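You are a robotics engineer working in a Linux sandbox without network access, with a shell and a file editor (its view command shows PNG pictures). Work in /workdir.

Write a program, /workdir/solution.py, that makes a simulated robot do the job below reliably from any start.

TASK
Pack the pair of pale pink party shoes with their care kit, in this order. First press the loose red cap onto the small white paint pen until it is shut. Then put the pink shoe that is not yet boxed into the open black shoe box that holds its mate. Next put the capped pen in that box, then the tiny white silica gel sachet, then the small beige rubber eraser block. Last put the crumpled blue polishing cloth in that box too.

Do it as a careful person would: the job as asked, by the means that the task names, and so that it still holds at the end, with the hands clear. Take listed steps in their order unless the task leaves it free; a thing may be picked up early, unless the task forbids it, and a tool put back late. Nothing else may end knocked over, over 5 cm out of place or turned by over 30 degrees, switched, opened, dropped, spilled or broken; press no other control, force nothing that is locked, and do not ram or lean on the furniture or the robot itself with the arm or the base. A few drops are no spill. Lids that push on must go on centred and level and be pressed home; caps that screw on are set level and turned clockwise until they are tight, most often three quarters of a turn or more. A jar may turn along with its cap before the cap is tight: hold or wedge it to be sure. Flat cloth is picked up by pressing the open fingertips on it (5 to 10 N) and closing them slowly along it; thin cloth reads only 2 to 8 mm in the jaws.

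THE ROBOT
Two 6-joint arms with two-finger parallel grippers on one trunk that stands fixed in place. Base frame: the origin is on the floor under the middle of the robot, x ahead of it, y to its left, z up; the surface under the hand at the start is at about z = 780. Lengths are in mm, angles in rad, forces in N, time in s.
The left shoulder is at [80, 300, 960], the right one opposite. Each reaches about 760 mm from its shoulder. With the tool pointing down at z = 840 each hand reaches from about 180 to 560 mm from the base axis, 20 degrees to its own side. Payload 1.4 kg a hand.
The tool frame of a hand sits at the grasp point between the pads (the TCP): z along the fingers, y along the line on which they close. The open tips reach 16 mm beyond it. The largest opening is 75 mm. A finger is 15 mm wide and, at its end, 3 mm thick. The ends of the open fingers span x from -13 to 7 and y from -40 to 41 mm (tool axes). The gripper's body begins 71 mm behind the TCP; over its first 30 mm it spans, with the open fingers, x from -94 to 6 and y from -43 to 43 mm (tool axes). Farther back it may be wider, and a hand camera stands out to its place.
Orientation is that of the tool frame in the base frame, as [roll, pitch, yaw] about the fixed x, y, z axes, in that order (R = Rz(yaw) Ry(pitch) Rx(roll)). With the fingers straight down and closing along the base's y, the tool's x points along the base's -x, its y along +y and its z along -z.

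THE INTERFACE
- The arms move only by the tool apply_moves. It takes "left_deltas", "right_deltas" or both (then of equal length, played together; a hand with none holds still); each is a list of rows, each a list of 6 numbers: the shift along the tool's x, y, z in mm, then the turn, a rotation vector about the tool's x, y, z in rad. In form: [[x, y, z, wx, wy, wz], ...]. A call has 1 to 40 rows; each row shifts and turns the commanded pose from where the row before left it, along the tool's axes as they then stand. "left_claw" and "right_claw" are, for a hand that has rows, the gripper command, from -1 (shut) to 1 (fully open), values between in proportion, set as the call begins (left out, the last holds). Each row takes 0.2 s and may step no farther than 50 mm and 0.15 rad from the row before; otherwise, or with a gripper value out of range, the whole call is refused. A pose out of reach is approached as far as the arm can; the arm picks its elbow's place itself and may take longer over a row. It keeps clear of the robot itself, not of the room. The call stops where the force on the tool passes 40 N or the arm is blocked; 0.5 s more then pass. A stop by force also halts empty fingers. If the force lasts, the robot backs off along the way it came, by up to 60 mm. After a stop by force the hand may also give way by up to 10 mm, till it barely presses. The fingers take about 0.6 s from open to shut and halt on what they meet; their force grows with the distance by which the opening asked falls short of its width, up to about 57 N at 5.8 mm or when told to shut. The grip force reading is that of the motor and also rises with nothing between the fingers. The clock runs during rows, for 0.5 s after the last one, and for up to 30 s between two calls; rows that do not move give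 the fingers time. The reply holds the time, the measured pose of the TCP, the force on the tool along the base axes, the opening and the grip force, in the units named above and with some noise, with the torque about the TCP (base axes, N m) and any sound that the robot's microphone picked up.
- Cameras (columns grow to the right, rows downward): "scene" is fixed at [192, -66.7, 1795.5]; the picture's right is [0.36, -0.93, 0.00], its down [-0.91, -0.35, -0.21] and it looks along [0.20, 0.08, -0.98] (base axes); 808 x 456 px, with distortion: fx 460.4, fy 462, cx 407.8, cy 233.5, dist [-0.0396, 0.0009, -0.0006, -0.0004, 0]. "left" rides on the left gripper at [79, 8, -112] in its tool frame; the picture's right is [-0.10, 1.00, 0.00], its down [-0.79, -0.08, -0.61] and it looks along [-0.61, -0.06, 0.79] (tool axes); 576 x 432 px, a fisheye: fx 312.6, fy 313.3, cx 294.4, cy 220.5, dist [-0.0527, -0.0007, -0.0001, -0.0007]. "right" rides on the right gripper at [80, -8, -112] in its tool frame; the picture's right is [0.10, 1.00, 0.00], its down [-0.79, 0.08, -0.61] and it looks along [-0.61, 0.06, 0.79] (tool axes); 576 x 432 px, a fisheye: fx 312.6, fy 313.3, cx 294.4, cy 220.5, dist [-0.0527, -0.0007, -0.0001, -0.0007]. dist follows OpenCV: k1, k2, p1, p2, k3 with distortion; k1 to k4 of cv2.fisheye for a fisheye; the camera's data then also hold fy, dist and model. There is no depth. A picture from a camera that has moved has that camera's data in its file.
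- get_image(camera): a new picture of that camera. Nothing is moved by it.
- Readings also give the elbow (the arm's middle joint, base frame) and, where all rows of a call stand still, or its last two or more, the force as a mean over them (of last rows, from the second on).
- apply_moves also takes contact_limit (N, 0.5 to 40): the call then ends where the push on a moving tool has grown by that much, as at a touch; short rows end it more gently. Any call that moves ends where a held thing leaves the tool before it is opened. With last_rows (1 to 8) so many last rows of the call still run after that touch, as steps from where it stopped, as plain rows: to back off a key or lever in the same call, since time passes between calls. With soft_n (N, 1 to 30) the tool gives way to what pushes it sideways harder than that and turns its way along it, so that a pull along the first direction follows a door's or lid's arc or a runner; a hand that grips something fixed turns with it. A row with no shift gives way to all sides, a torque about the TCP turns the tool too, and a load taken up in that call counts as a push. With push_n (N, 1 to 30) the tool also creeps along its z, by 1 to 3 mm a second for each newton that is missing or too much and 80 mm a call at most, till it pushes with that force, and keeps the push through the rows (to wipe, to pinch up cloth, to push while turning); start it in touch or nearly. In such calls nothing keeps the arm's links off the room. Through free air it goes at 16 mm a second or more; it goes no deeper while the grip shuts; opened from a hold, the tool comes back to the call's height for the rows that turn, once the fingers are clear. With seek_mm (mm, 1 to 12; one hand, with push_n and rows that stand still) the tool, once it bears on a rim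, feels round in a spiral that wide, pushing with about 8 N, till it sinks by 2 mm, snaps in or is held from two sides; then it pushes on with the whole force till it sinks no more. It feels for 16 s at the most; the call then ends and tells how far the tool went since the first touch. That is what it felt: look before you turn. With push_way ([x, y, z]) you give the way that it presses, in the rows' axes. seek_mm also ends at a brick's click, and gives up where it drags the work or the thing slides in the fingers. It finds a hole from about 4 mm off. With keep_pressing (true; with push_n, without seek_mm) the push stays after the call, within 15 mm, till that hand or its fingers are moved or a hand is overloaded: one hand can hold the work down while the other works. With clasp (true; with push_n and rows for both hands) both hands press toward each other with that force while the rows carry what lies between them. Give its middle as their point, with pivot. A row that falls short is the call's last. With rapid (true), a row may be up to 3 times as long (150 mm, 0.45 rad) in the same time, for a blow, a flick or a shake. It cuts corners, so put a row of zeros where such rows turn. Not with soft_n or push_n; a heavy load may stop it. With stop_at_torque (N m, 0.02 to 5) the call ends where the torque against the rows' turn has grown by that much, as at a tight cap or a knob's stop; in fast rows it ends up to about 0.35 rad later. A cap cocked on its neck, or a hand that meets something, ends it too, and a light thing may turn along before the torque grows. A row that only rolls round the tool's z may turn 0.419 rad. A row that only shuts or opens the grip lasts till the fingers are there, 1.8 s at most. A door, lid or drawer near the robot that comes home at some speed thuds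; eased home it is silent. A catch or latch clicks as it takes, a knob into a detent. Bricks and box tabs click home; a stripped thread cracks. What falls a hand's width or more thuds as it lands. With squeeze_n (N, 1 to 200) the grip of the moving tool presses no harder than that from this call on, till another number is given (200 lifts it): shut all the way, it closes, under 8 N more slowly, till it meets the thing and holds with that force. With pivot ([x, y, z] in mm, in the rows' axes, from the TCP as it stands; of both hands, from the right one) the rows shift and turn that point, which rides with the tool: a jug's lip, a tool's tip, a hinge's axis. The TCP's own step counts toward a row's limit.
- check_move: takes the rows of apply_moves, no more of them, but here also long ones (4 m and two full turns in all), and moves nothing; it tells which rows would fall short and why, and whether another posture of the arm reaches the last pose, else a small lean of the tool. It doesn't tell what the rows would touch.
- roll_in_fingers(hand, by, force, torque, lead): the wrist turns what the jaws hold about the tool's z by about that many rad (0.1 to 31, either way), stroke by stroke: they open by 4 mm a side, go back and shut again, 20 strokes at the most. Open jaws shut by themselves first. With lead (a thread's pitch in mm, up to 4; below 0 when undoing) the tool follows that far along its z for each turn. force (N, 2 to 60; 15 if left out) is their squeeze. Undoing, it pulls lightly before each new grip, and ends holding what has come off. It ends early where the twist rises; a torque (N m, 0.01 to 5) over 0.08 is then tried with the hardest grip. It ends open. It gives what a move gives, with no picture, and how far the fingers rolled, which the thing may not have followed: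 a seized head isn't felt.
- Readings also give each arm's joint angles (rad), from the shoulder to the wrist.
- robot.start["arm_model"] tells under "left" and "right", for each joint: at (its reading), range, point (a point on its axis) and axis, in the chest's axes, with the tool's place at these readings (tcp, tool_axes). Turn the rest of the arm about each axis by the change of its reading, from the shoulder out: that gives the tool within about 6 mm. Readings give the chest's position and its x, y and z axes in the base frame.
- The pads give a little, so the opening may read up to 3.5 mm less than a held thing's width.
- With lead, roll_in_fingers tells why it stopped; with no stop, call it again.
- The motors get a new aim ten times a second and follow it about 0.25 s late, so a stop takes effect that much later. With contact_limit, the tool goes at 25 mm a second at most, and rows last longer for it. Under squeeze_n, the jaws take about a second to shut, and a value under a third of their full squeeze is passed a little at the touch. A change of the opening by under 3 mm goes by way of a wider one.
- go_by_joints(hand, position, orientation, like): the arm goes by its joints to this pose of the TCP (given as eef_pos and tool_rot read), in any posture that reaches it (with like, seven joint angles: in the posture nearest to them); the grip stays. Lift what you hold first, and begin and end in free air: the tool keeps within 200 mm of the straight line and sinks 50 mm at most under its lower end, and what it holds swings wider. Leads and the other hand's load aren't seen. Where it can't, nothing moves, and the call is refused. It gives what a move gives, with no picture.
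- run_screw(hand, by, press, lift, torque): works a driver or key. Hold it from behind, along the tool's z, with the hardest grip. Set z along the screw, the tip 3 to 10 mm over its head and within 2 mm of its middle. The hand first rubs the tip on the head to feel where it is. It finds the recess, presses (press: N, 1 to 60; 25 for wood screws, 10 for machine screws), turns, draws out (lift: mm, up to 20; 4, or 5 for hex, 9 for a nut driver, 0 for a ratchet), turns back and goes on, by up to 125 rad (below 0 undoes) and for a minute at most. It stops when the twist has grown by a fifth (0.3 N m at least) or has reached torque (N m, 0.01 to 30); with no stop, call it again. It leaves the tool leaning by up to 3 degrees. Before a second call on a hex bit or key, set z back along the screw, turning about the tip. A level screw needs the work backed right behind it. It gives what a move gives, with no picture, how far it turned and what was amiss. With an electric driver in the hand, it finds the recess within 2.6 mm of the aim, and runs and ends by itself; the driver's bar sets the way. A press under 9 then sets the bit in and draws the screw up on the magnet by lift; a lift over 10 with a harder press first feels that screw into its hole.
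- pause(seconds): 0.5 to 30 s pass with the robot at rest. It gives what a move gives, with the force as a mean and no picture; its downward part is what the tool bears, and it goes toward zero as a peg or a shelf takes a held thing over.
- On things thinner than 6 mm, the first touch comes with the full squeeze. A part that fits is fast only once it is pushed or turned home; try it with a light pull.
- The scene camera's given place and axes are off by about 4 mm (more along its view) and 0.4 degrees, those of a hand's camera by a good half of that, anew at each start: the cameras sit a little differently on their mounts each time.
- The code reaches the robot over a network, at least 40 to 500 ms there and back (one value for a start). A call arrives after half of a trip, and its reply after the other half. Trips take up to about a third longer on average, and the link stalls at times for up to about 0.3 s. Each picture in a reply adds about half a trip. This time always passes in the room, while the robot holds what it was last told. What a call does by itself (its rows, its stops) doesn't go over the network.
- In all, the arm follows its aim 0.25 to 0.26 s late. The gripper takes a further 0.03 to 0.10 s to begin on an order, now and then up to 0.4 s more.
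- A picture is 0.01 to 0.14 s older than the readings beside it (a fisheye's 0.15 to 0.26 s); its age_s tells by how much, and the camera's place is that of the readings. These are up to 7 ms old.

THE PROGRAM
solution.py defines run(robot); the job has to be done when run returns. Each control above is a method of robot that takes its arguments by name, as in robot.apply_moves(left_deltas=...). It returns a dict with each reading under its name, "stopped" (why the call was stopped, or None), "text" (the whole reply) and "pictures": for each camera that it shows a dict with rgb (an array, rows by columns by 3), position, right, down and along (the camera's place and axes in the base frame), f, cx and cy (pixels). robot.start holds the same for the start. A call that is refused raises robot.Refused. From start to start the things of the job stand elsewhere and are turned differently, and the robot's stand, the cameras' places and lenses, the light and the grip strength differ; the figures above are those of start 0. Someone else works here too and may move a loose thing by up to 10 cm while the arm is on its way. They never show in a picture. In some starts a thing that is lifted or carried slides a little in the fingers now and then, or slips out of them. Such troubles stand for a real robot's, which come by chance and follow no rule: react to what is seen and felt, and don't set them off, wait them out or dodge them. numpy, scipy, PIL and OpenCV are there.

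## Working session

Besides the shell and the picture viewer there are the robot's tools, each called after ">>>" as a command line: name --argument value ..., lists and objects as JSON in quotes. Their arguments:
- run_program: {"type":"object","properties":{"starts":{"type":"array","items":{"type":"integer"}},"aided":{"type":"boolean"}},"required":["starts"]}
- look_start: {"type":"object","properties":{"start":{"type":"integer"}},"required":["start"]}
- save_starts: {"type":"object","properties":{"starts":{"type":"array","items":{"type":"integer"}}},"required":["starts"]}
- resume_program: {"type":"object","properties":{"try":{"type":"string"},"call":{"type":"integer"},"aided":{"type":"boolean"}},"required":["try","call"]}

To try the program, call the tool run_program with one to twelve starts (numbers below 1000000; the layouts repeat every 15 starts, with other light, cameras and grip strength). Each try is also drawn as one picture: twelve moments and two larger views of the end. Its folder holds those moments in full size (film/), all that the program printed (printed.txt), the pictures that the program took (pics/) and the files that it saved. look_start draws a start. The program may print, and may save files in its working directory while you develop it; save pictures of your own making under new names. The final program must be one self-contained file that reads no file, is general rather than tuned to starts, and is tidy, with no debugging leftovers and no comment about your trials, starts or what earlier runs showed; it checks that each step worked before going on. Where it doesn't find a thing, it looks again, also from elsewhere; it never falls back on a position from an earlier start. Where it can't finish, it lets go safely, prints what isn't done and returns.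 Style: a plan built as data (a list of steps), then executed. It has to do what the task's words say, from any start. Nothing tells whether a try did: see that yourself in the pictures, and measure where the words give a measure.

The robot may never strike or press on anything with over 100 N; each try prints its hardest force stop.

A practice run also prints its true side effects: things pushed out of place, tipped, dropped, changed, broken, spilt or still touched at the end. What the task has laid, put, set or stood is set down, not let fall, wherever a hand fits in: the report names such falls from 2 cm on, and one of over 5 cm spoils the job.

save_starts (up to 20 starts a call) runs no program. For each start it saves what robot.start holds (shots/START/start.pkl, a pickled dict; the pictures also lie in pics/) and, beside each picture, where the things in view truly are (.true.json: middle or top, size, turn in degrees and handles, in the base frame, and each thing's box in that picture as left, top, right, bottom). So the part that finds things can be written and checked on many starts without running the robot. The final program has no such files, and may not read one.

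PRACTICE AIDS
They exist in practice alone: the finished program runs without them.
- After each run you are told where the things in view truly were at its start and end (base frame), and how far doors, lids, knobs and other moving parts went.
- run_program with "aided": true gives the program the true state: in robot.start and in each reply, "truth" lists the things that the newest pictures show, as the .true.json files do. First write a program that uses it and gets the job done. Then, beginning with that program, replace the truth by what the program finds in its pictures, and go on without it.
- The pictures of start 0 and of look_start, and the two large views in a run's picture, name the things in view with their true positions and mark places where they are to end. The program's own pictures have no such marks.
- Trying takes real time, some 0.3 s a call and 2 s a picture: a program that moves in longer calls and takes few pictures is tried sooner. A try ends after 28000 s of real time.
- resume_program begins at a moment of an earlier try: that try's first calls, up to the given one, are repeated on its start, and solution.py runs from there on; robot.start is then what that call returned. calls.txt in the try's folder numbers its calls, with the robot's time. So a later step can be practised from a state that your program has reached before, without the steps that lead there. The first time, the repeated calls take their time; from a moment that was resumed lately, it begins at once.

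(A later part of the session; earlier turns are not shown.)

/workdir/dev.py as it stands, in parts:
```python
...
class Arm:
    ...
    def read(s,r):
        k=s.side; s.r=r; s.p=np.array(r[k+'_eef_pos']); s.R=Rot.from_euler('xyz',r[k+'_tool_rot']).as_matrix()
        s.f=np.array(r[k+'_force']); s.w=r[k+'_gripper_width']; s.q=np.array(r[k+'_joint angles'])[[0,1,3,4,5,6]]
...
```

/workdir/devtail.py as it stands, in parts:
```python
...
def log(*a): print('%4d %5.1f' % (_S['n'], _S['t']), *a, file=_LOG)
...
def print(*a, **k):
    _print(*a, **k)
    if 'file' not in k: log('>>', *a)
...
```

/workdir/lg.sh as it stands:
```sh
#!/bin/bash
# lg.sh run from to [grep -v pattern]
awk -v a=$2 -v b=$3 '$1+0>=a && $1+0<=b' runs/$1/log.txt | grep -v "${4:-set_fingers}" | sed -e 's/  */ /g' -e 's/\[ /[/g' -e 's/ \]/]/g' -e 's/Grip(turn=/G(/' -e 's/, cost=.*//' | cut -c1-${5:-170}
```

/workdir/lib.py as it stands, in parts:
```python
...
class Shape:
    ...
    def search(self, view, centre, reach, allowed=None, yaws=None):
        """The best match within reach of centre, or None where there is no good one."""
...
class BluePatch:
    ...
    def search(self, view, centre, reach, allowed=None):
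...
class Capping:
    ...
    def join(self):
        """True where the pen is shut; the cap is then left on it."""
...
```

```bash
cd /workdir; ./lg.sh 046_start1536 12 200 "set_fingers" 170 | head -70; ./lg.sh 046_start1551 17 25 "set_fingers" 170 | head -30
```

```text
 13 28.8 T shoe [394 -248 861 87 3] 
 13 28.8 move r [486.6 -249.8 862.] lag [-5.3 -0.2 -13.] [-0.3 1.8 0.1] w 56.8
 13 28.8 strap tip [481. -236. 782.] mid [514. -234. 842.] age 0
 14 32.0 T shoe [287 -230 957 92 14] 
 14 32.0 travel r [361.9 -219.6 979.9] lag [4.3 -0.9 -5.1] [-0.5 -0.1 0.2] w 57.5
 15 32.0 calibrate r True [362.7 -220.5 979.8] [6.4 -0.6 -0.1] [1.6 -1. -2.]
 16 35.5 T pen [340 186 786 -83 90] 
 16 35.5 T shoe [387 -93 945 61 29] 
 16 35.5 T box [456 5 783 -99 0] 
 16 35.5 T eraser [400 122 788 171 0] 
 16 35.5 T mate [442 -32 838 -105 0] 
 16 35.5 travel r [457.2 -107.5 986.] lag [-22.2 -19.2 1.] [-4.5 5.4 2.6] w 57.5
 17 35.5 calibrate r False [457.2 -107.5 986.] [6.4 -0.6 -0.1] [1.6 -1. -2.]
 18 38.7 T shoe [390 -68 926 60 13] 
 18 38.7 T box [449 37 783 -106 0] 
 18 38.7 T eraser [407 160 788 164 0] 
 18 38.7 place r [471.7 -98.3 943.2] lag [-7.7 -10. -4.8] [-2.9 2.3 0.9] w 57.5
 19 40.8 T shoe [394 -65 918 61 11] 
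 19 40.8 T box [448 45 783 -108 0] 
 19 40.8 T eraser [410 170 788 162 0] 
 19 40.8 T mate [429 7 838 -112 0] 
 19 40.8 move r [477.8 -99.4 921.] lag [-1.6 -11.1 4.] [-2.2 0.8 0.5] w 57.5
 19 40.8 strap tip [505. -105. 799.] mid [511. -103. 883.] age 0
 20 43.2 T shoe [396 -54 896 74 15] 
 20 43.2 T box [448 52 783 -109 0] 
 20 43.2 T eraser [412 177 788 161 0] 
 20 43.2 T mate [428 13 838 -112 0] 
 20 43.2 move r [487.8 -70.2 890.1] lag [-5.8 -10.7 -2.9] [-2.4 1.3 0.1] w 57.5
 20 43.2 strap tip [524. -99. 783.] mid [523. -72. 849.] age 0
 21 45.1 T pen [338 191 786 -86 90] 
 21 45.1 T shoe [403 -48 887 83 14] 
 21 45.1 T box [449 62 783 -106 0] 
 21 45.1 T sachet [327 207 781 94 0] 
 21 45.1 T eraser [412 183 788 164 0] 
 21 45.1 T mate [431 22 838 -109 0] 
 21 45.1 move r [497.2 -50.3 882.3] lag [-2. -13. 7.3] [-1.8 0.1 -1.2] w 57.5
 21 45.1 strap tip [526. -104. 782.] mid [526. -61. 844.] age 0
 22 46.9 T pen [338 195 786 -90 90] 
 22 46.9 T shoe [412 -45 882 89 13] 
 22 46.9 T box [451 73 783 -103 0] 
 22 46.9 T sachet [327 212 781 91 0] 
 22 46.9 T eraser [412 191 788 167 0] 
 22 46.9 T mate [435 32 838 -106 0] 
 22 46.9 move r [505.6 -37.5 879.9] lag [4.9 -13.9 20.9] [-1.6 -1.6 -1.3] w 57.5
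 22 46.9 strap tip [525. -92. 782.] mid [532. -47. 844.] age 0
 22 46.9 sink False
 23 50.0 T shoe [392 -52 978 61 14] 
 23 50.0 travel r [477.8 -91.9 972.7] lag [-1.4 1.4 -12.3] [-0.8 1.4 0.4] w 57.5
 24 50.0 calibrate r False [477.8 -91.9 972.7] [6.4 -0.6 -0.1] [1.6 -1. -2.]
 25 53.2 T shoe [392 -55 943 60 14] 
 25 53.2 place r [477. -94.4 937.9] lag [-2.2 -1.1 -10.1] [-0.9 1. -0.2] w 57.5
 26 55.3 T shoe [392 -55 915 61 13] 
 26 55.3 move r [477. -93.9 910.9] lag [-2.2 -0.6 -6.1] [-0.8 0.9 -0.1] w 57.5
 26 55.3 strap tip [505. -101. 786.] mid [511. -99. 869.] age 0
 27 57.7 T shoe [401 -50 894 74 13] 
 27 57.7 move r [493.3 -67.6 890.6] lag [-0.1 -3.1 -2.4] [-0.3 -0. -0.5] w 57.5
 27 57.7 strap tip [526. -63. 775.] mid [528. -64. 849.] age 0
 27 57.7 PIERCED
 17 32.4 calibrate r False [472.7 -90.1 981.] [3.6 -4.2 -0.2] [1.4 -0.9 -2.4]
 18 35.2 T shoe [398 -46 934 56 6] 
 18 35.2 place r [471.6 -90. 938.1] lag [-2.4 -0.8 -11.2] [-0.9 1.5 0.] w 56.9
 19 37.2 T shoe [397 -47 904 56 6] 
 19 37.2 move r [471.3 -91.1 908.1] lag [-2.7 -1.9 -10.2] [-0.9 1.4 -0.2] w 56.9
 19 37.2 strap tip [510. -91. 811.] mid [507. -93. 883.] age 0
 20 39.4 T shoe [404 -39 887 69 5] 
 20 39.4 move r [485.3 -63.8 891.9] lag [-2.6 -3.6 -2.4] [-0.6 0.3 -0.7] w 56.9
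 20 39.4 strap tip [503. -73. 788.] mid [519. -63. 868.] age 0
 21 41.2 T shoe [405 -30 868 79 4] 
 21 41.2 T mate [403 -98 838 -96 0] 
 21 41.2 move r [490.2 -40.8 872.] lag [-3.2 -2.9 -4.3] [-0.1 0.9 -0.6] w 56.9
 21 41.2 strap tip [495. -76. 786.] mid [516. -40. 850.] age 0
 22 42.7 T shoe [407 -28 856 86 5] 
 22 42.7 move r [492. -28.5 860.2] lag [-2.7 -4.4 -0.1] [-0.4 0.6 -0.3] w 56.9
 22 42.7 strap tip [493. -72. 788.] mid [517. -29. 841.] age 0
 23 44.1 T shoe [407 -27 848 86 4] 
 23 44.1 move r [492.2 -27.1 851.9] lag [-2.5 -3. 7.6] [-0.1 0.5 -0.1] w 56.9
 23 44.1 strap tip [487. -68. 789.] mid [517. -27. 835.] age 0
 23 44.1 sink True
 23 44.1 release shoe [419.7 -22.4 791.2]
 24 45.7 T shoe [409 -29 845 87 2] 
 25 47.9 move r [491.6 -27.1 885.7] lag [-3.1 -3. -9.8] [-0.5 1.1 0.] w 67.0
 25 47.9 strap tip [489. -69. 791.] mid [518. -29. 828.] age 0
```

```bash
cd /workdir; python3 - <<'EOF'
import re,glob
import numpy as np
vec=lambda l:np.array(re.search(r'\[([^\]]*)\]',l).group(1).split(),float)
rows=[]
for d in sorted(glob.glob('runs/*_start*')):
    if not (d[5:8]<'030' or d[5:8]=='046'): continue
    try: L=open(d+'/log.txt').read().split('\n')
    except: continue
    i=[k for k,l in enumerate(L) if 'choose_grip shoe' in l]
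    j=[k for k,l in enumerate(L) if 'release shoe' in l]
    if not i: continue
    m=re.search(r'turn=(\d+)',L[i[-1]]); 
    seg=L[i[0]:(j[-1] if j else len(L))]
    t=[int(vec(l)[4]) for l in seg if 'T shoe' in l]
    rows.append((m.group(1) if m else '?',d[5:].replace('start',''),t))
print(len(rows))
for g in ('0','180','?'):
    print(g,' | '.join('%s:%s'%(r[1],','.join(map(str,r[2]))) for r in rows if r[0]==g))
EOF
ls runs/046_start1536/pics runs/046_start1551/pics | tr '\n' ' '
```

```text
63
0 017_2:6,5,12,6,6,6,6,7,6,7 | 017_4:3,3,9,3,2,2,2,2,1,1 | 020_10:3,3,10,3,3,3,3,3,2,3 | 020_12:3,3,10,3,3,3,7,7,5,5,5,5,6,8,15,14,5,5,10,11,11,11,16,15,5,14,14 | 020_13:4,4,10,4,3,3,6,12,11,3,4,5,6,7,7,14,13,2,2,11,11,11,12,16,22,21,9,20,18 | 020_14:7,6,12,6,6,6,7,7,6,7 | 020_16:4,3,10,10,51,54,77,98,56,49,47,47,47 | 020_17:6,6,11,6,5,5,5,6,6,6 | 021_25:7,7,12,7,6,7,7,7,7,7 | 021_28:5,5,11,5,5,5,5,5,5,5 | 021_29:4,4,10,4,4,4,4,5,4,5 | 021_31:6,5,12,6,5,6,6,6,6,6 | 021_32:6,6,11,6,6,6,6,7,7,7 | 022_34:1,2,10,2,3,3,3,3,3,3 | 022_40:7,7,12,7,6,6,7,7,6,6 | 022_42:3,3,11,3,4,5,5,5,5,5 | 022_43:4,4,11,3,3,3,3,3,2,3 | 022_44:7,6,11,7,7,7,7,8,7,7 | 022_47:3,3,10,3,3,3,4,4,3,4 | 029_46:6,5,11,6,6,6,6,6,6,6 | 029_49:2,2,10,2,3,4,4,4,3,3 | 029_55:3,3,10,3,3,3,3,3,3,3 | 029_57:2,2,10,2,2,2,2,2,2,2 | 046_1504:2,2,10,2,2,2,2,2,2,2 | 046_1519:2,3,11,5,5,5,5,5,4,3
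180 017_5:7,8,28,6,8,9,9,9,9,9 | 017_6:4,7,27,7,7,8,7,7,7,6 | 017_7:7,8,28,8,9,9,8,8,8,8 | 020_11:7,8,29,9,10,10,10,9,9,9 | 020_15:8,8,28,7,8,9,9,8,8,8 | 020_18:6,7,28,8,9,9,9,8,8,7 | 020_21:3,26,4,4,4,4,4,4,4 | 020_8:6,7,29,8,8,8,8,8,8,7 | 020_9:3,4,28,3,4,5,4,4,4,4 | 021_22:7,8,28,8,9,9,9,9,9,8 | 021_23:7,8,29,8,9,9,9,9,8,8 | 021_24:2,6,8,28,7,8,8,8,8,7,7 | 021_26:7,8,28,8,8,8,7,7,7,7 | 021_30:6,7,28,7,8,9,8,8,8,8 | 021_36:4,5,26,6,6,6,6,6,6,6 | 022_33:7,8,28,8,9,9,9,8,8,8 | 022_35:7,8,28,6,7,8,8,8,8,8 | 022_37:4,5,27,6,7,7,7,6,6,6 | 022_38:6,7,29,8,9,8,8,8,8,7 | 022_41:3,4,26,5,6,6,6,6,6,6 | 029_45:4,5,27,5,7,8,8,8,7,7 | 029_48:6,7,28,7,8,8,8,8,8,7 | 029_50:2,5,26,4,5,6,6,6,6,6 | 029_51:4,26,5,5,5,5,5,5,4 | 029_52:7,8,28,9,9,9,9,9,9,8 | 029_53:3,5,28,5,6,6,6,6,6,6 | 029_54:0,0,0,15,0,0,4,5,27,5,4,5,4,4,4,4 | 029_69:0,0,0,4,6,28,5,5,6,6,6,5,5 | 046_1500:3,4,26,3,5,6,5,5,5,6 | 046_1506:3,23,6,6,6,5,6,5,5 | 046_1509:7,9,29,7,8,9,8,7,8,8 | 046_1521:4,4,25,6,7,7,7,6,6,5 | 046_1524:7,8,28,8,9,9,8,7,7,7 | 046_1536:3,14,29,13,11,15,14,13,14,14,13,13 | 046_1539:8,9,29,8,9,9,9,8,8,8 | 046_1551:4,4,26,5,6,6,5,4,5,4 | 046_1566:3,26,5,5,5,4,4,4,4 | 046_1581:3,25,5,6,6,5,5,5,4
? 
runs/046_start1536/pics: 000_left.json 000_left.png 000_right.json 000_right.png 000_scene.json 000_scene.png 004_scene.json 004_scene.png 007_right.json 007_right.png 011_right.json 011_right.png 020_right.json 020_right.png 023_right.json 023_right.png 032_right.json 032_right.png  runs/046_start1551/pics: 000_left.json 000_left.png 000_right.json 000_right.png 000_scene.json 000_scene.png 004_scene.json 004_scene.png 007_right.json 007_right.png 011_right.json 011_right.png 020_right.json 020_right.png 022_right.json 022_right.png 035_scene.json 035_scene.png 
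```

```bash
cd /workdir; python3 - <<'EOF'
from PIL import Image
fs=['046_start1551/pics/020_right','046_start1551/pics/022_right','046_start1504/pics/020_right','046_start1536/pics/020_right','046_start1536/pics/023_right','046_start1504/pics/022_right']
import os,glob
print(sorted(os.listdir('runs/046_start1504/pics')))
W=Image.new('RGB',(576*3,432*2))
for i,f in enumerate(fs):
    p='runs/'+f+'.png'
    if os.path.exists(p): W.paste(Image.open(p),(576*(i%3),432*(i//3)))
W.save('view/a.png')
EOF
```

```text
['000_left.json', '000_left.png', '000_right.json', '000_right.png', '000_scene.json', '000_scene.png', '004_scene.json', '004_scene.png', '007_right.json', '007_right.png', '011_right.json', '011_right.png', '020_right.json', '020_right.png', '023_right.json', '023_right.png', '037_scene.json', '037_scene.png']
```

View /workdir/view/a.png

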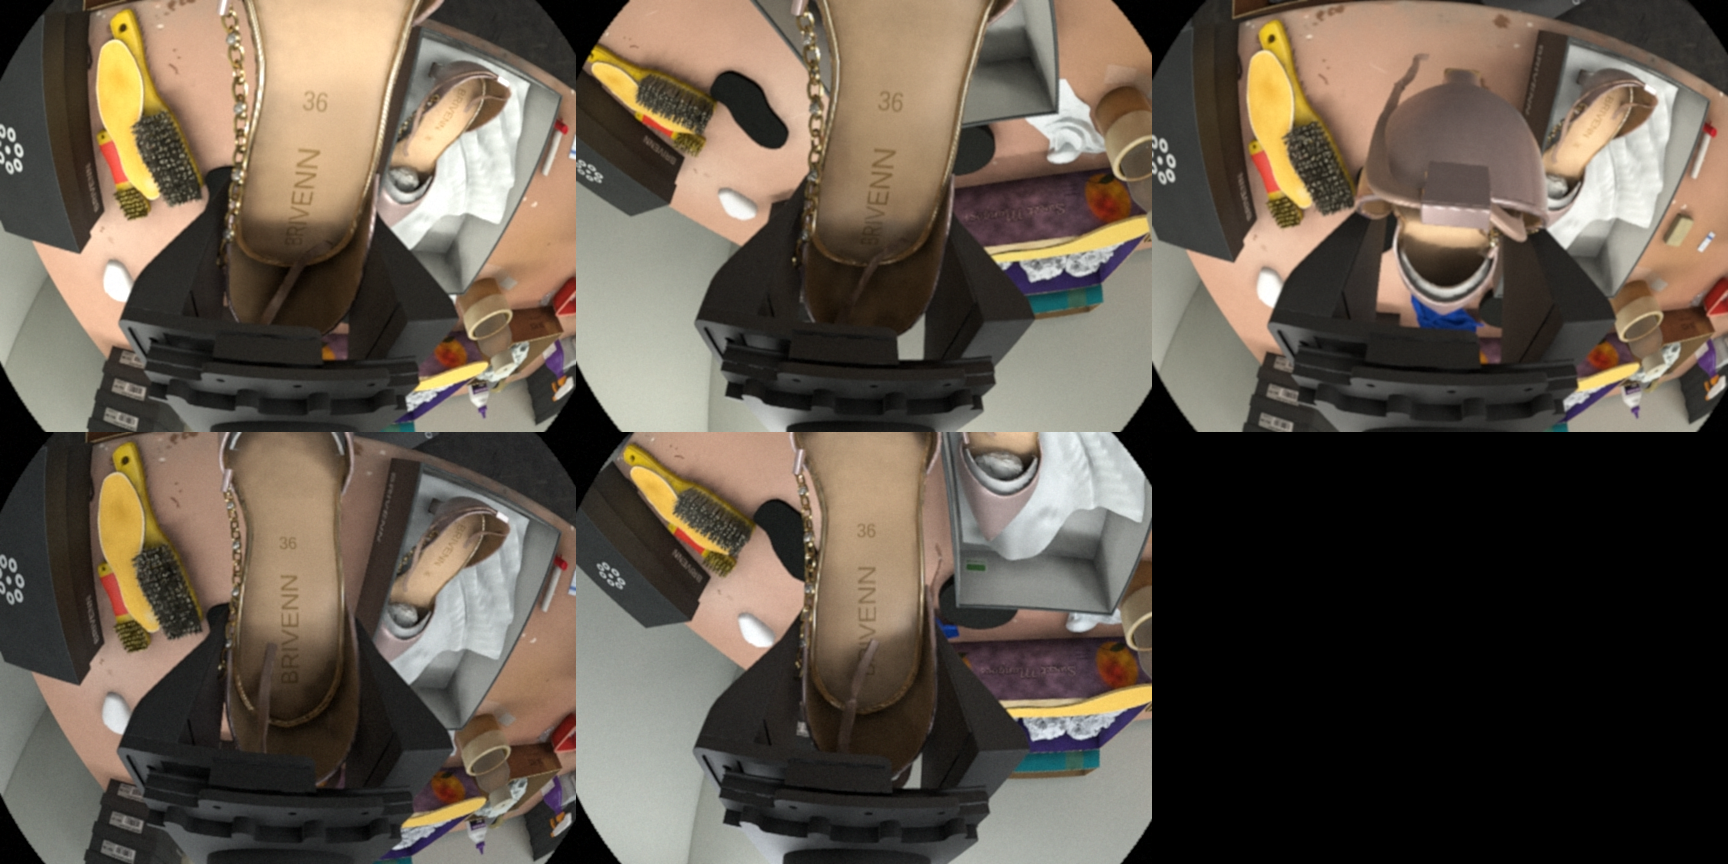

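```bash
cd /workdir; wc -l src/*.py; cat src/h_job.py
```

```text
  134 src/a_head.py
  326 src/b_view.py
  104 src/c_edges.py
   89 src/d_arm.py
  197 src/e_hand.py
  187 src/f_plan.py
  154 src/g_cap.py
  388 src/h_job.py
 1579 total


# ---------------------------------------------------------------- the job

class Job:
    """What is known of the table, and what the hands can do on it."""

    TABLE_MIDDLE = np.array([500.0, 0.0])
    # The shoe's ways into the box: the point along it that it turns about, then stages of
    # (height, degrees by which its toe points toward its mate).
    # Heel beside heel, its wide front passes the rim turned inward. Heel beside toe, the heel
    # swings in from over that toe, so that a dangling strap trails and is not stood on its end.
    HEEL_BY_HEEL = -72, ((105, 5), (80, 5), (60, 5), (40, 5), (20, 0), (0, 0))
    HEEL_BY_TOE = 60, ((105, -30), (74, -30), (50, -16), (32, -6), (16, 0), (0, 0))

    def __init__(self, robot):
        self.robot = robot
        readings = dict(robot.start)
        self.left, self.right = self.hands = Hand(robot, "left", readings), Hand(robot, "right", readings)
        self.loose = {OPEN_PEN, CAP, LOOSE_SHOE, GEL_SACHET, RUBBER, BLUE_CLOTH}
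        self.places = {}  # of the loose things, as last seen
        self.box, self.scene, self.first_scene = None, None, None
        self.shoes = []  # in the box, as poses in its frame
        self.laid = []  # all else that a hand would meet in the box: (frame in the box's, solid)
        self.tried = []  # (thing, turn) of the grips so far
        self.let_go = set()  # things that left the fingers over the box

    # ---- looking

    def park(self, hand):
        """Take the hand out of the way and out of the scene camera's view."""
        rest = Frame(np.array([280, 400 * hand.sign, 1010.0]), pointing_down(0.4 * hand.sign))
        if np.linalg.norm(hand.goal.position - rest.position) > 30:
            hand.travel(rest, hand.load.thing.carry if hand.load else Hand.CRUISE)

    def in_box(self, points, margin=0.0):
        return (abs(self.box.from_base(points)[..., :2]) < BOX_INNER + margin).all(-1)

    def changed(self, points):
        """Where the table no longer looks as it did at first; a fallen thing can only lie there, or hidden."""
        return self.scene.sample(self.scene.changed_from(self.first_scene), points) > 0.5

    def search(self, view, thing):
        """Where a loose thing lies, in a picture."""
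        reach = 800 if thing is BLUE_CLOTH else 620

        def allowed(points):
            radii = [np.linalg.norm((points - hand.shoulder)[..., :2], axis=-1) for hand in self.hands]
            near = np.minimum(*radii) < reach
            if thing is FALLEN_CAP:
                near &= np.linalg.norm(points - Capping.MEETINGS[CAP], axis=-1) < 380
                return near & (self.changed(points) | self.in_box(points, 40))
            if thing in self.let_go:
                near &= self.changed(points) & ~self.in_box(view.cast(points, BOX_RIM), 6)
            return near & ~self.in_box(points, 10)

        return thing.shape.search(view, self.TABLE_MIDDLE, 440, allowed)

    def boxed_shoes(self):
        yaws = self.box.yaw + np.radians([end + turn_ for end in (0, 180) for turn_ in range(-16, 17, 8)])
        lanes = (self.box.to_base([0, side * 38, 0])[:2] for side in (1, -1))
        found = [BOXED_SHOE.search(self.scene, lane, 20, yaws=yaws) for lane in lanes]
        found = sorted((pose for pose in found if pose), key=lambda pose: -pose.score)
        if len(found) == 2 and found[0].distance(found[1]) < 45:
            found.pop()
        return [Pose(*self.box.from_base(pose.frame.position)[:2], pose.yaw - self.box.yaw) for pose in found]

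    def survey(self):
        """Park the hands and see with the scene camera where everything is."""
        for hand in self.hands:
            self.park(hand)
            if hand.load:
                hand.check_load()
        self.scene = View(self.robot.get_image(camera="scene")["pictures"]["scene"])
        box = BOX.search(self.scene, self.TABLE_MIDDLE, 300)
        if box is None:
            raise Trouble("the shoe box is not seen")
        self.box, self.first_scene = box, self.first_scene or self.scene
        if self.let_go <= {LOOSE_SHOE}:  # later the shoes are partly covered
            shoes = self.boxed_shoes()
            if len(shoes) == 2 or not self.let_go:
                self.shoes = shoes
            if len(shoes) == 2 and self.let_go:
                self.loose.discard(LOOSE_SHOE)
        held = [hand.load.thing.name for hand in self.hands if hand.load]
        self.places = {thing: self.search(self.scene, thing) for thing in self.loose if thing.name not in held}

    def lookout(self, hand, height=955, ahead=-55, aside=165):
        """A frame beside the box from which the hand sees its rim and the table."""
        return hand.overhead(Frame(self.box.to_base([ahead, aside * hand.sign, 0]), DOWN), height)

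    def sight_box(self, hand):
        """Calibrate the hand on the box's rim."""
        height = hand.load.thing.carry if hand.load else 955
        for ahead, aside in ((-55, 165), (-100, 110)):
            frame = self.lookout(hand, height, ahead, aside)
            hand.travel(frame, height)
            if hand.calibrate(self.box):
                return
        raise Trouble(f"the {hand.side} hand does not see the box where it was")

    def locate(self, thing):
        """Where a loose thing lies. What the scene camera misses, the hands look for."""
        for hand, (ahead, aside) in product(self.hands, ((-55, 165), (-130, 260), (40, 260))):
            if self.places.get(thing) is None and not hand.load:
                hand.travel(self.lookout(hand, 1000, ahead, aside), opening=75)
                hand.calibrate(self.box)
                self.places[thing] = self.search(hand.look(), thing)
        if self.places.get(thing) is None:
            raise Unseen(f"the {thing.name} is not found")
        return self.places[thing]

    def terrain(self, without="", box_shut=False):
        boxed = [(Frame(at_height(pose.xy, BOX_FLOOR + 3 - TABLE), yawed(pose.yaw)), SHOE_SOLID) for pose in self.shoes]
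        solids = [(self.box.frame @ frame, solid) for frame, solid in boxed + self.laid]
        solids += [(pose.frame, thing.solid) for thing, pose in self.places.items() if pose and thing.name != without]
        return Terrain(self.scene, self.box, solids + [(self.box.frame, RIM)] * box_shut)

    # ---- handling

    def pick(self, thing, *hands):
        """Pick the thing up with one of these hands, by preference the first, and return that hand."""
        pose = self.locate(thing)
        terrain = self.terrain(thing.name, box_shut=not self.in_box(pose.frame.position))
        hand, grip = terrain.choose_grip(hands, thing, pose, self.tried)
        self.tried.append((thing, grip.turn))
        for other in self.hands:
            if other is not hand and not other.load:
                self.park(other)
        if not hand.calibrated:
            self.sight_box(hand)
        self.seize(hand, thing, grip, self.close_in(hand, thing, grip, pose))
        self.places[thing] = None
        return hand

    @staticmethod
    def close_in(hand, thing, grip, pose):
        """Bring the open hand over the thing, and return the pose that its own camera sees from there."""
        for height in thing.looks:
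            grasp = thing.grasp(pose, grip)
            back = grip.back * unit(at_height(grasp.rotation[:, 0], 0))
            hover = hand.overhead(grasp.shifted(back), grasp.position[2] + height)
            if height == thing.looks[0]:
                hand.travel(hover, opening=75)
            hand.place(hover)
            pose = thing.shape.confirm(hand.look(), pose)
            if pose is None:
                raise Unseen(f"the {thing.name} is not where it was seen")
        return pose

    @staticmethod
    def straddle(hand, thing, grip, pose):
        """Lower the open fingers round the thing, and return the grasp at which they got down."""
        for aside in grip.asides:
            grasp = thing.grasp(pose, grip).shifted(aside * pose.frame.rotation[:, 1])
            if len(grip.asides) > 1:
                hand.move(hand.overhead(grasp, hand.goal.position[2]))
            hand.place(grasp.shifted(12 * UP if thing.flat else 0), 0.8, opening=grip.opening)
            if thing.flat:
                hand.touch_down(grasp.shifted(3 * UP))
            if hand.frame.position[2] < grasp.position[2] + (20 if thing.flat else 9):
                return grasp
            hand.move(hand.overhead(hand.frame, hand.frame.position[2] + 40), step=10)
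        raise Trouble(f"the fingers met something above the {thing.name}")

    def seize(self, hand, thing, grip, pose):
        """Shut the fingers on the thing, gently at first, and lift it a little."""
        grasp = self.straddle(hand, thing, grip, pose)
        held = hand.frame.inverse @ pose.frame
        hand.set_fingers(0, 8, squeeze_n=20)
        hand.set_fingers(0, 2, squeeze_n=200)
        if not grip.width[0] <= hand.width <= grip.width[1]:
            raise Trouble(f"the fingers did not shut on the {thing.name}, but at {hand.width} mm")
        hand.load = Load(thing, grip, held.shifted([0, -held.to_base(thing.spot)[1], 0]), grasp)
        hand.move(hand.overhead(grasp, grasp.position[2] + 35), step=10)
        hand.check_load()

    def unload(self, hand):
        """Note that the hand's load leaves the fingers, and whether it does so over the box."""
        if self.in_box(hand.frame.position, 20 if hand.frame.position[2] > BOX_RIM else 0):
            self.let_go.add(hand.load.thing)
        hand.load = None

    def release(self, hand):
        """Open the fingers just enough, and draw them straight up."""
        wider = 35 if hand.load.thing is BLUE_CLOTH else 10
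        self.unload(hand)
        hand.set_fingers(hand.width + wider, 5)
        hand.move(hand.overhead(hand.goal, hand.frame.position[2] + 45), step=8)

    def put_down(self, hand, grasp=None):
        """Set the load down on the table: where it was taken, if no other frame of the hand is given."""
        grasp = grasp or hand.load.taken_at
        hand.travel(grasp.shifted(20 * UP), hand.load.thing.carry)
        hand.move(grasp.shifted(-3 * UP), step=5)
        self.release(hand)

    def lay_out(self, hand, taker):
        """Lay the load down in the open, turned so as to suit the taker."""
        thing = hand.load.thing
        pose = self.terrain(thing.name).choose_lay(hand, taker)
        self.put_down(hand, pose.frame @ hand.load.frame.inverse)
        self.places[thing] = pose

    def recover(self):
        """After trouble: free the fingers, rise, and make sure of the commanded frames."""
        for hand in self.hands:
            if hand.load and not hand.holds():
                self.unload(hand)
            if not hand.load:
                hand.set_fingers(hand.width + 12)
        for hand in reversed(self.hands):
            hand.move(hand.overhead(hand.goal, hand.load.thing.carry if hand.load else Hand.CRUISE), step=15)
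            self.park(hand)
            if hand.adrift or np.linalg.norm(hand.reading.position - hand.aim.position) > 16:
                hand.anchor()

    def give_up(self):
        """Set down what the hands hold, and take them away."""
        with contextlib.suppress(Trouble):
            self.recover()
        for hand in reversed(self.hands):
            with contextlib.suppress(Trouble):
                if hand.holds():
                    self.put_down(hand)
                self.park(hand)

    # ---- the steps

    @staticmethod
    def tell_ends(hand):
        """Turn the frame of the held fallen cap so that its x points to its mouth, where one end is in sight."""
        load = hand.load
        ahead = load.frame.rotation[0, 0]
        if abs(ahead) > 0.5:
            cap = hand.frame @ load.frame
            is_mouth = hollowness(hand.look(), cap.to_base([16 * np.sign(ahead), 0, 6.9]), cap.rotation[:, 0]) > 0.15
            if is_mouth != (ahead > 0):
                load.frame = load.frame @ Frame(np.zeros(3), yawed(np.pi))

    def take_lying(self, thing, taker, *helpers):
        """Take the open pen or the fallen cap with its open end toward the camera, laying it out anew if need be."""
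        for _ in range(4):
            hand = self.pick(thing, taker, *helpers)
            if thing is FALLEN_CAP:
                self.tell_ends(hand)
            if hand is taker and not hand.load.grip.spare and hand.load.frame.rotation[0, 0] > 0:
                return
            self.lay_out(hand, taker)
            helpers = ()
        raise Trouble(f"the {thing.name} could not be taken the right way round")

    def take_cap(self):
        """Take the cap with the right hand, whether it still stands or has fallen over."""
        forms = sorted(self.loose & {CAP, FALLEN_CAP}, key=lambda cap: (not self.places.get(cap), cap is not CAP))
        self.loose.add(FALLEN_CAP)
        for cap in forms:
            with contextlib.suppress(Unseen):
                return self.pick(cap, self.right) if cap is CAP else self.take_lying(cap, self.right, self.left)
        raise Trouble("the cap is not where it was seen")

    def cap_pen(self, thing):
        if not self.right.load:
            if self.left.load:
                self.lay_out(self.left, self.left)
                self.survey()
            self.take_cap()
            self.right.travel(Frame(np.array([330, -75, 1000.0]), pointing_down(0.9, 25)))
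            self.right.check_load()
        if not self.left.load:
            self.take_lying(OPEN_PEN, self.left)
        if not Capping(self.left, self.right).join():
            raise Trouble("the cap did not go on")
        self.loose = self.loose - {OPEN_PEN, CAP, FALLEN_CAP} | {thing}
        self.let_go.clear()
        self.park(self.right)
        self.put_down(self.left)

    def is_capped(self, thing):
        return thing in self.loose

    def take(self, thing):
        """The hand that holds the thing, having picked it up if need be."""
        for hand in self.hands:
            if hand.load and hand.load.thing is thing:
                return hand
            if hand.load:
                self.put_down(hand)
                self.survey()
        pose = self.locate(thing)
        return self.pick(thing, *sorted(self.hands, key=lambda hand: np.linalg.norm(pose.xy - hand.shoulder[:2])))

    def pack_shoe(self, thing):
        if len(self.shoes) != 1:
            raise Trouble("the shoe in the box is not seen")
        hand, mate = self.take(thing), self.shoes[0]
        side, facing = -np.sign(mate.y), 1 if hand.load.grip.turn == 0 else -1
        alongside = facing * np.cos(mate.yaw) > 0
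        pivot, stages = self.HEEL_BY_HEEL if alongside else self.HEEL_BY_TOE
        lane = (mate.y + side * (38 + BOX_INNER[1])) / 2 - side * (6 if alongside else 4)
        self.sight_box(hand)
        for outward in (0, -5, 5):
            resting = Pose(7 - 3 * facing, lane + side * outward, np.pi if facing < 0 else 0)
            shoe = self.box.frame @ Frame(at_height(resting.xy, BOX_FLOOR - TABLE), yawed(resting.yaw))
            first, *way = [shoe.turned(-side * facing * np.radians(degrees) * UP, shoe.to_base([pivot, 0, 0]))
                           .shifted(height * UP) @ hand.load.frame.inverse for height, degrees in stages]
            hand.travel(hand.overhead(first, thing.carry), thing.carry)
            hand.calibrate(self.box)
            hand.place(first)
            if hand.sink(way, 28):
                hand.check_load()
                self.shoes.append(resting)
                return self.release(hand)
        raise Trouble("the shoe caught on its way into the box")

    def is_shoe_boxed(self, thing):
        return self.is_boxed(thing) and len(self.shoes) == 2

    def pack(self, thing):
        hand = self.take(thing)
        self.sight_box(hand)
        for leeway in (12, 16, 22):
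            goal = self.terrain().choose_spot(hand, self.box)
            hand.travel(hand.overhead(goal, thing.carry), thing.carry)
            hand.calibrate(self.box)
            hand.place(hand.overhead(goal, max(BOX_RIM + 45, goal.position[2] + 20)))
            hand.place(goal.shifted(18 * UP), 0.7)
            hand.check_load()
            hand.touch_down(goal)
            # Whether the thing stays or the hand was held up, the place is taken.
            self.laid.append((self.box.frame.inverse @ hand.frame @ hand.load.frame, thing.solid))
            if hand.frame.position[2] < goal.position[2] + leeway:
                return self.release(hand)
        raise Trouble(f"the {thing.name} met something high in the box")

    def is_boxed(self, thing):
        """Whether the thing was let go over the box and is nowhere on the table."""
        if self.places.get(thing) is not None:
            self.let_go.discard(thing)
        return thing in self.let_go


@dataclass(frozen=True)
class Step:
    words: str
    action: object
    check: object
    thing: Thing


PLAN = [
    Step("press the cap onto the pen", Job.cap_pen, Job.is_capped, SHUT_PEN),
    Step("put the shoe into the box", Job.pack_shoe, Job.is_shoe_boxed, LOOSE_SHOE),
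    Step("put the pen into the box", Job.pack, Job.is_boxed, SHUT_PEN),
    Step("put the sachet into the box", Job.pack, Job.is_boxed, GEL_SACHET),
    Step("put the eraser into the box", Job.pack, Job.is_boxed, RUBBER),
    Step("put the cloth into the box", Job.pack, Job.is_boxed, BLUE_CLOTH),
]
TRIES = 6


def carry_out(job, step):
    """Try a step until the survey after it shows it done."""
    troubled = job.box is None
    for _ in range(2 * TRIES):
        try:
            if troubled:
                job.recover()
            else:
                step.action(job, step.thing)
            job.survey()
            troubled = False
            if step.check(job, step.thing):
                return True
        except Trouble as trouble:
            print(f"{step.words}: {trouble}")
            troubled = True
    return False


def run(robot):
    job = Job(robot)
    for number, step in enumerate(PLAN):
        if not carry_out(job, step):
            job.give_up()
            print("Not done:", "; ".join(step.words for step in PLAN[number:]))
            return
        print("Done:", step.words)
```

```bash
cd /workdir; cat src/d_arm.py src/e_hand.py
```

```text
# ---------------------------------------------------------------- the arms

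def finger_corners(opening, sign):
    """The corners of one finger's sections (z, rear x, thickness), in the tool frame."""
    sections = ((TIP, -9, 3), (-14, -24, 8), (-35, -42, 18), (-50, -57, 25), (-59, -76, 26), (-65, -95, 26))
    return np.array([(x, sign * (opening / 2 + y), z)
                     for z, rear, thickness in sections for x in (rear, 6) for y in (0, thickness)])


def hand_parts(opening):
    """The convex pieces of a hand that its own camera sees."""
    fronts = [finger_corners(opening, sign).clip([-50, -99, -99]) for sign in (1, -1)]
    return fronts + [block((-60, 12), np.linspace(-1, 1, 5) * max(opening / 2 + 27, 46), (-66, -150))]


@cache
def hand_points(opening):
    """Points close together on the underside of a hand with its camera, in the tool frame."""
    parts = [block(np.linspace(-94, 6, 9), np.linspace(-43, 43, 8), (-71,)),
             block((-88, -44, 0), (-38, 0, 38), (-105, -150, -190)),
             block(np.linspace(45, 102, 5), np.linspace(-25, 25, 5), (-94, -132))]
    for sign in (1, -1):
        corners = finger_corners(opening, sign)
        edges = np.vstack(np.linspace(corners[:-4], corners[4:], 4))
        parts += [edges, (edges[1::4] + edges[3::4]) / 2]
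    return np.vstack(parts)


class Chain:
    """The kinematics of one arm's six moving joints."""

    JOINTS = [0, 1, 3, 4, 5, 6]
    STIFFNESS = np.array([80.0, 80, 80, 10, 10, 10])  # N m per rad

    def __init__(self, start, side):
        model = start["arm_model"][side]
        chest, origin = np.array(start["chest axes"]).T, np.array(start["chest position"])
        self.rest = np.array(model["at"])[self.JOINTS]
        self.low, self.high = np.array(model["range"])[self.JOINTS].T
        self.low[2] = max(self.low[2], 0.3)  # the elbow stays up, short of the stretched arm
        self.points = np.array(model["point"])[self.JOINTS] @ chest.T + origin
        self.axes = np.array([unit(chest @ axis) for axis in np.array(model["axis"])[self.JOINTS]])
        self.tool = Frame(chest @ model["tcp"] + origin,
                          Rotation.from_matrix(chest @ np.array(model["tool_axes"]).T).as_matrix())

    def links(self, angles):
        """The tool's frame, and the point and axis of each joint."""
        rotation, shift, points, axes = np.eye(3), np.zeros(3), [], []
        for point, axis, change in zip(self.points, self.axes, angles - self.rest):
            points.append(rotation @ point + shift)
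            axes.append(rotation @ axis)
            step = turn(axes[-1] * change)
            rotation, shift = step @ rotation, step @ (shift - points[-1]) + points[-1]
        return Frame(shift, rotation) @ self.tool, np.array(points), np.array(axes)

    def frame(self, angles):
        return self.links(angles)[0]

    def solve(self, goal):
        """The joint angles for a frame of the tool, or None where it is out of reach."""
        angles = self.rest
        last = np.inf
        for round_ in range(30):
            tool, points, axes = self.links(angles)
            swing = cv2.Rodrigues(goal.rotation @ tool.rotation.T)[0].ravel()
            error = np.r_[goal.position - tool.position, 200 * swing]
            size = np.linalg.norm(error)
            if size < 0.05:
                return angles
            if round_ > 5 and size > 0.97 * last:
                break
            last = size
            jacobian = np.vstack([np.cross(axes, tool.position - points).T, 200 * axes.T])
            step = np.linalg.solve(jacobian.T @ jacobian + 25 * np.eye(6), jacobian.T @ error)
            angles = np.clip(angles + step * min(1, 0.6 / abs(step).max()), self.low, self.high)
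        return None

    def reaches(self, goal, margin=0.08):
        """Whether the tool gets there with the joints that far from their limits."""
        angles = self.solve(goal)
        if angles is None or angles[3] > 1.0 + 0.45 * angles[2]:  # the straighter the arm, the less its wrist bends
            return False
        return np.minimum(angles - self.low, self.high - angles).min() >= margin

    def pushing(self, angles, force, point):
        """The frame to command so that the soft joints, staying at these angles, exert the force."""
        _, points, axes = self.links(angles)
        return self.frame(angles + np.cross(axes, point - points) @ force / 1000 / self.STIFFNESS)


def drive(paths, **options):
    """Play paths of equal length together, given for each hand as frames of its readings."""
    hands = list(paths)
    for first in range(0, len(paths[hands[0]]), 40):
        rows = {f"{hand.side}_deltas": hand.rows(paths[hand][first:first + 40]) for hand in hands}
        try:
            reply = hands[0].robot.apply_moves(**rows, **options)
        except hands[0].robot.Refused as refusal:
            raise Trouble(f"a move was refused: {refusal}")
        hands[0].readings.update(reply)
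        for hand in hands:
            hand.aim = paths[hand][first:first + 40][-1]
        if reply["stopped"]:
            for hand in hands:
                hand.aim, hand.adrift = hand.reading, True
            raise Trouble(f"a move was stopped: {reply['stopped']}")
    return reply


@dataclass
class Load:
    """What a hand holds: the thing's frame in the tool frame, and the grasp that took it."""
    thing: "Thing"
    grip: "Grip"
    frame: Frame
    taken_at: Frame


class Hand:
    """An arm with its gripper and camera. Its frames are true ones, but for reading and aim."""

    CRUISE = 945.0  # the grasp point's height for travel, over the box and the heels in it
    SHAKE = np.array([0.014, 0.016, 0.016, 0.02, 0.02, 0.02])  # beyond the joints' friction
    FIRST_DOUBT = np.array([8, 8, 6, 0.05, 0.05, 0.05])  # about its error, before a calibration and after
    LATER_DOUBT = np.array([4, 4, 3, 0.02, 0.02, 0.02])

    def __init__(self, robot, side, readings):
        self.robot, self.side, self.chain = robot, side, Chain(robot.start, side)
        self.readings = readings  # the latest, shared by both hands
        self.sign = 1 if side == "left" else -1
        self.shoulder = self.chain.points[0]
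        self.error, self.calibrated = np.zeros(6), False  # shift, then turn about the wrist's axes
        self.load = None
        self.aim, self.adrift = self.reading, False

    @property
    def reading(self):
        return Frame(np.array(self.readings[f"{self.side}_eef_pos"], float),
                     Rotation.from_euler("xyz", self.readings[f"{self.side}_tool_rot"]).as_matrix())

    @property
    def angles(self):
        return np.array(self.readings[f"{self.side}_joint angles"])[Chain.JOINTS]

    @property
    def width(self):
        return self.readings[f"{self.side}_gripper_width"]

    def offset(self, frame, error):
        along = frame.rotation[:, 2]
        level = unit(np.cross(UP, frame.position - 185 * along - self.shoulder))
        swing = error[3:] @ [level, unit(np.cross(level, along)), along]
        return frame.turned(swing, frame.position).shifted(error[:3])

    def as_read(self, frame):
        return self.offset(frame, -self.error)

    @property
    def frame(self):
        return self.offset(self.reading, self.error)

    @property
    def goal(self):
        return self.offset(self.aim, self.error)

    def reaches(self, frame, margin=0.08):
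        return self.chain.reaches(self.as_read(frame), margin)

    def rows(self, frames):
        steps = [last.inverse @ frame for last, frame in zip([self.aim] + frames, frames)]
        return [np.r_[step.position, turn_vector(step.rotation)].tolist() for step in steps]

    def follow(self, frames, opening=None, **options):
        if opening is not None:
            options[f"{self.side}_claw"] = float(np.clip(opening / 37.5 - 1, -1, 1))
        frames = [self.aim] + [self.as_read(frame) for frame in frames]
        drive({self: [row for pair in zip(frames, frames[1:]) for row in straight(*pair, 49)]}, **options)

    def move(self, goal, step=30, **options):
        self.follow(straight(self.goal, goal, step) + [goal], **options)

    def overhead(self, frame, height):
        """The frame raised to a height; drawn in and leaned as far as the arm's reach asks."""
        raised = frame.shifted(max(height - frame.position[2], 0) * UP)
        inward = unit(at_height(self.shoulder - frame.position, 0))
        for excess in range(0, 130, 8):
            leaned = raised.turned(np.cross(UP, inward) * max(excess - 16, 0) / 150, raised.position)
            if self.reaches(leaned.shifted(excess * inward), 0.04):
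                return leaned.shifted(excess * inward)
        raise Trouble(f"the {self.side} hand cannot get above its goal")

    def route(self, goal, height=CRUISE):
        """The way up, across by the joints and down."""
        first, last = self.overhead(self.goal, height), self.overhead(goal, height)
        start, end = (self.chain.solve(self.as_read(frame)) for frame in (first, last))
        frames = straight(self.goal, first)
        count = int((abs(end - start) / [0.07, 0.08, 0.1, 0.1, 0.1, 0.1]).max()) + 1
        for part in np.arange(1, count) / count:
            frame = self.offset(self.chain.frame(start + part * (end - start)), self.error)
            frames += straight(frames[-1], frame.shifted(max(height - frame.position[2], 0) * UP), 45)
        return frames + straight(frames[-1], last, 45) + straight(last, goal)

    def shaken(self, frame, size):
        """The frame with the joints turned by a share of their shake."""
        angles = self.chain.solve(self.as_read(frame))
        return frame if angles is None else self.offset(self.chain.frame(angles + size * self.SHAKE), self.error)

    def settling(self, frame, size=1.0, fade=0.75):
        """A fading shake, which frees the joints of their friction and leaves them at the frame."""
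        count = int(np.log(0.14) / np.log(fade)) + 1
        return [self.shaken(frame, size * (-fade) ** index) for index in range(count)] + [frame]

    def travel(self, goal, height=CRUISE, **options):
        self.follow(self.route(goal, height) + [goal], **options)

    def place(self, goal, size=1.0, fade=0.75, **options):
        """Go straight to a frame and settle there."""
        self.follow(straight(self.goal, goal, 20) + self.settling(goal, size, fade), **options)

    def sink(self, frames, leeway):
        """Go down through these frames. False where the hand is held up, higher than the leeway over the last."""
        for frame in frames:
            self.move(frame, step=6)
            if self.frame.position[2] > max(frame.position[2] + 8, frames[-1].position[2] + leeway):
                return False
        return True

    def touch_down(self, goal):
        """Lower the hand to a frame, and on till it sinks no more."""
        self.move(goal.shifted(-3 * UP), step=5)
        for _ in range(4):
            before = self.frame.position[2]
            self.move(self.goal.shifted(-6 * UP), step=4)
            if before - self.frame.position[2] < 2.5:
                break

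    def set_fingers(self, opening, rows=4, **options):
        self.follow([self.goal] * rows, opening, **options)

    def anchor(self):
        """Make sure of the commanded frame, which a stop leaves unknown."""
        orientation = Rotation.from_matrix(self.aim.rotation).as_euler("xyz")
        with contextlib.suppress(self.robot.Refused):
            reply = self.robot.go_by_joints(hand=self.side, position=self.aim.position.tolist(),
                                            orientation=orientation.tolist(),
                                            like=list(self.readings[f"{self.side}_joint angles"]))
            self.readings.update(reply)
            self.adrift = bool(reply["stopped"])
            if self.adrift:
                self.aim = self.reading

    def holds(self):
        """Whether the fingers still have their load."""
        return self.load is not None and self.width > 0.7

    def check_load(self):
        if not self.holds():
            raise Trouble(f"the {self.load.thing.name} has left the fingers")

    def look(self):
        picture = self.robot.get_image(camera=self.side)["pictures"][self.side]
        hidden = [self.reading.to_base(part) for part in hand_parts(self.width)]
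        return View(picture, hidden).carried(self.reading, self.frame)

    def calibrate(self, box):
        """Learn the hand's error from the box's rim. False where too little of that is seen in its place."""
        view, frame, reading, error = self.look(), self.frame, self.reading, self.error
        doubt = self.LATER_DOUBT if self.calibrated else self.FIRST_DOUBT
        view.grey  # worked out once, for all the carried copies

        def seen_with(error):
            return view.carried(frame, self.offset(reading, error))

        for reach in (30, 20, 10, 6, 6):
            points, pixels, normals = find_rim(seen_with(error), box, reach)
            if len(points) < 25:
                return False
            fit = least_squares(lambda error: np.r_[((seen_with(error).pixels(points) - pixels) * normals).sum(1),
                                                    2 * (error - self.error) / doubt],
                                error, loss="cauchy", f_scale=max(reach / 6, 1.5), x_scale=doubt)
            error = fit.x
        if (abs(fit.fun[:-6]) < 1.5).sum() < 25 or (abs(error - self.error) > 3 * doubt).any():
            return False
        self.error, self.calibrated = error, True
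        return True
```

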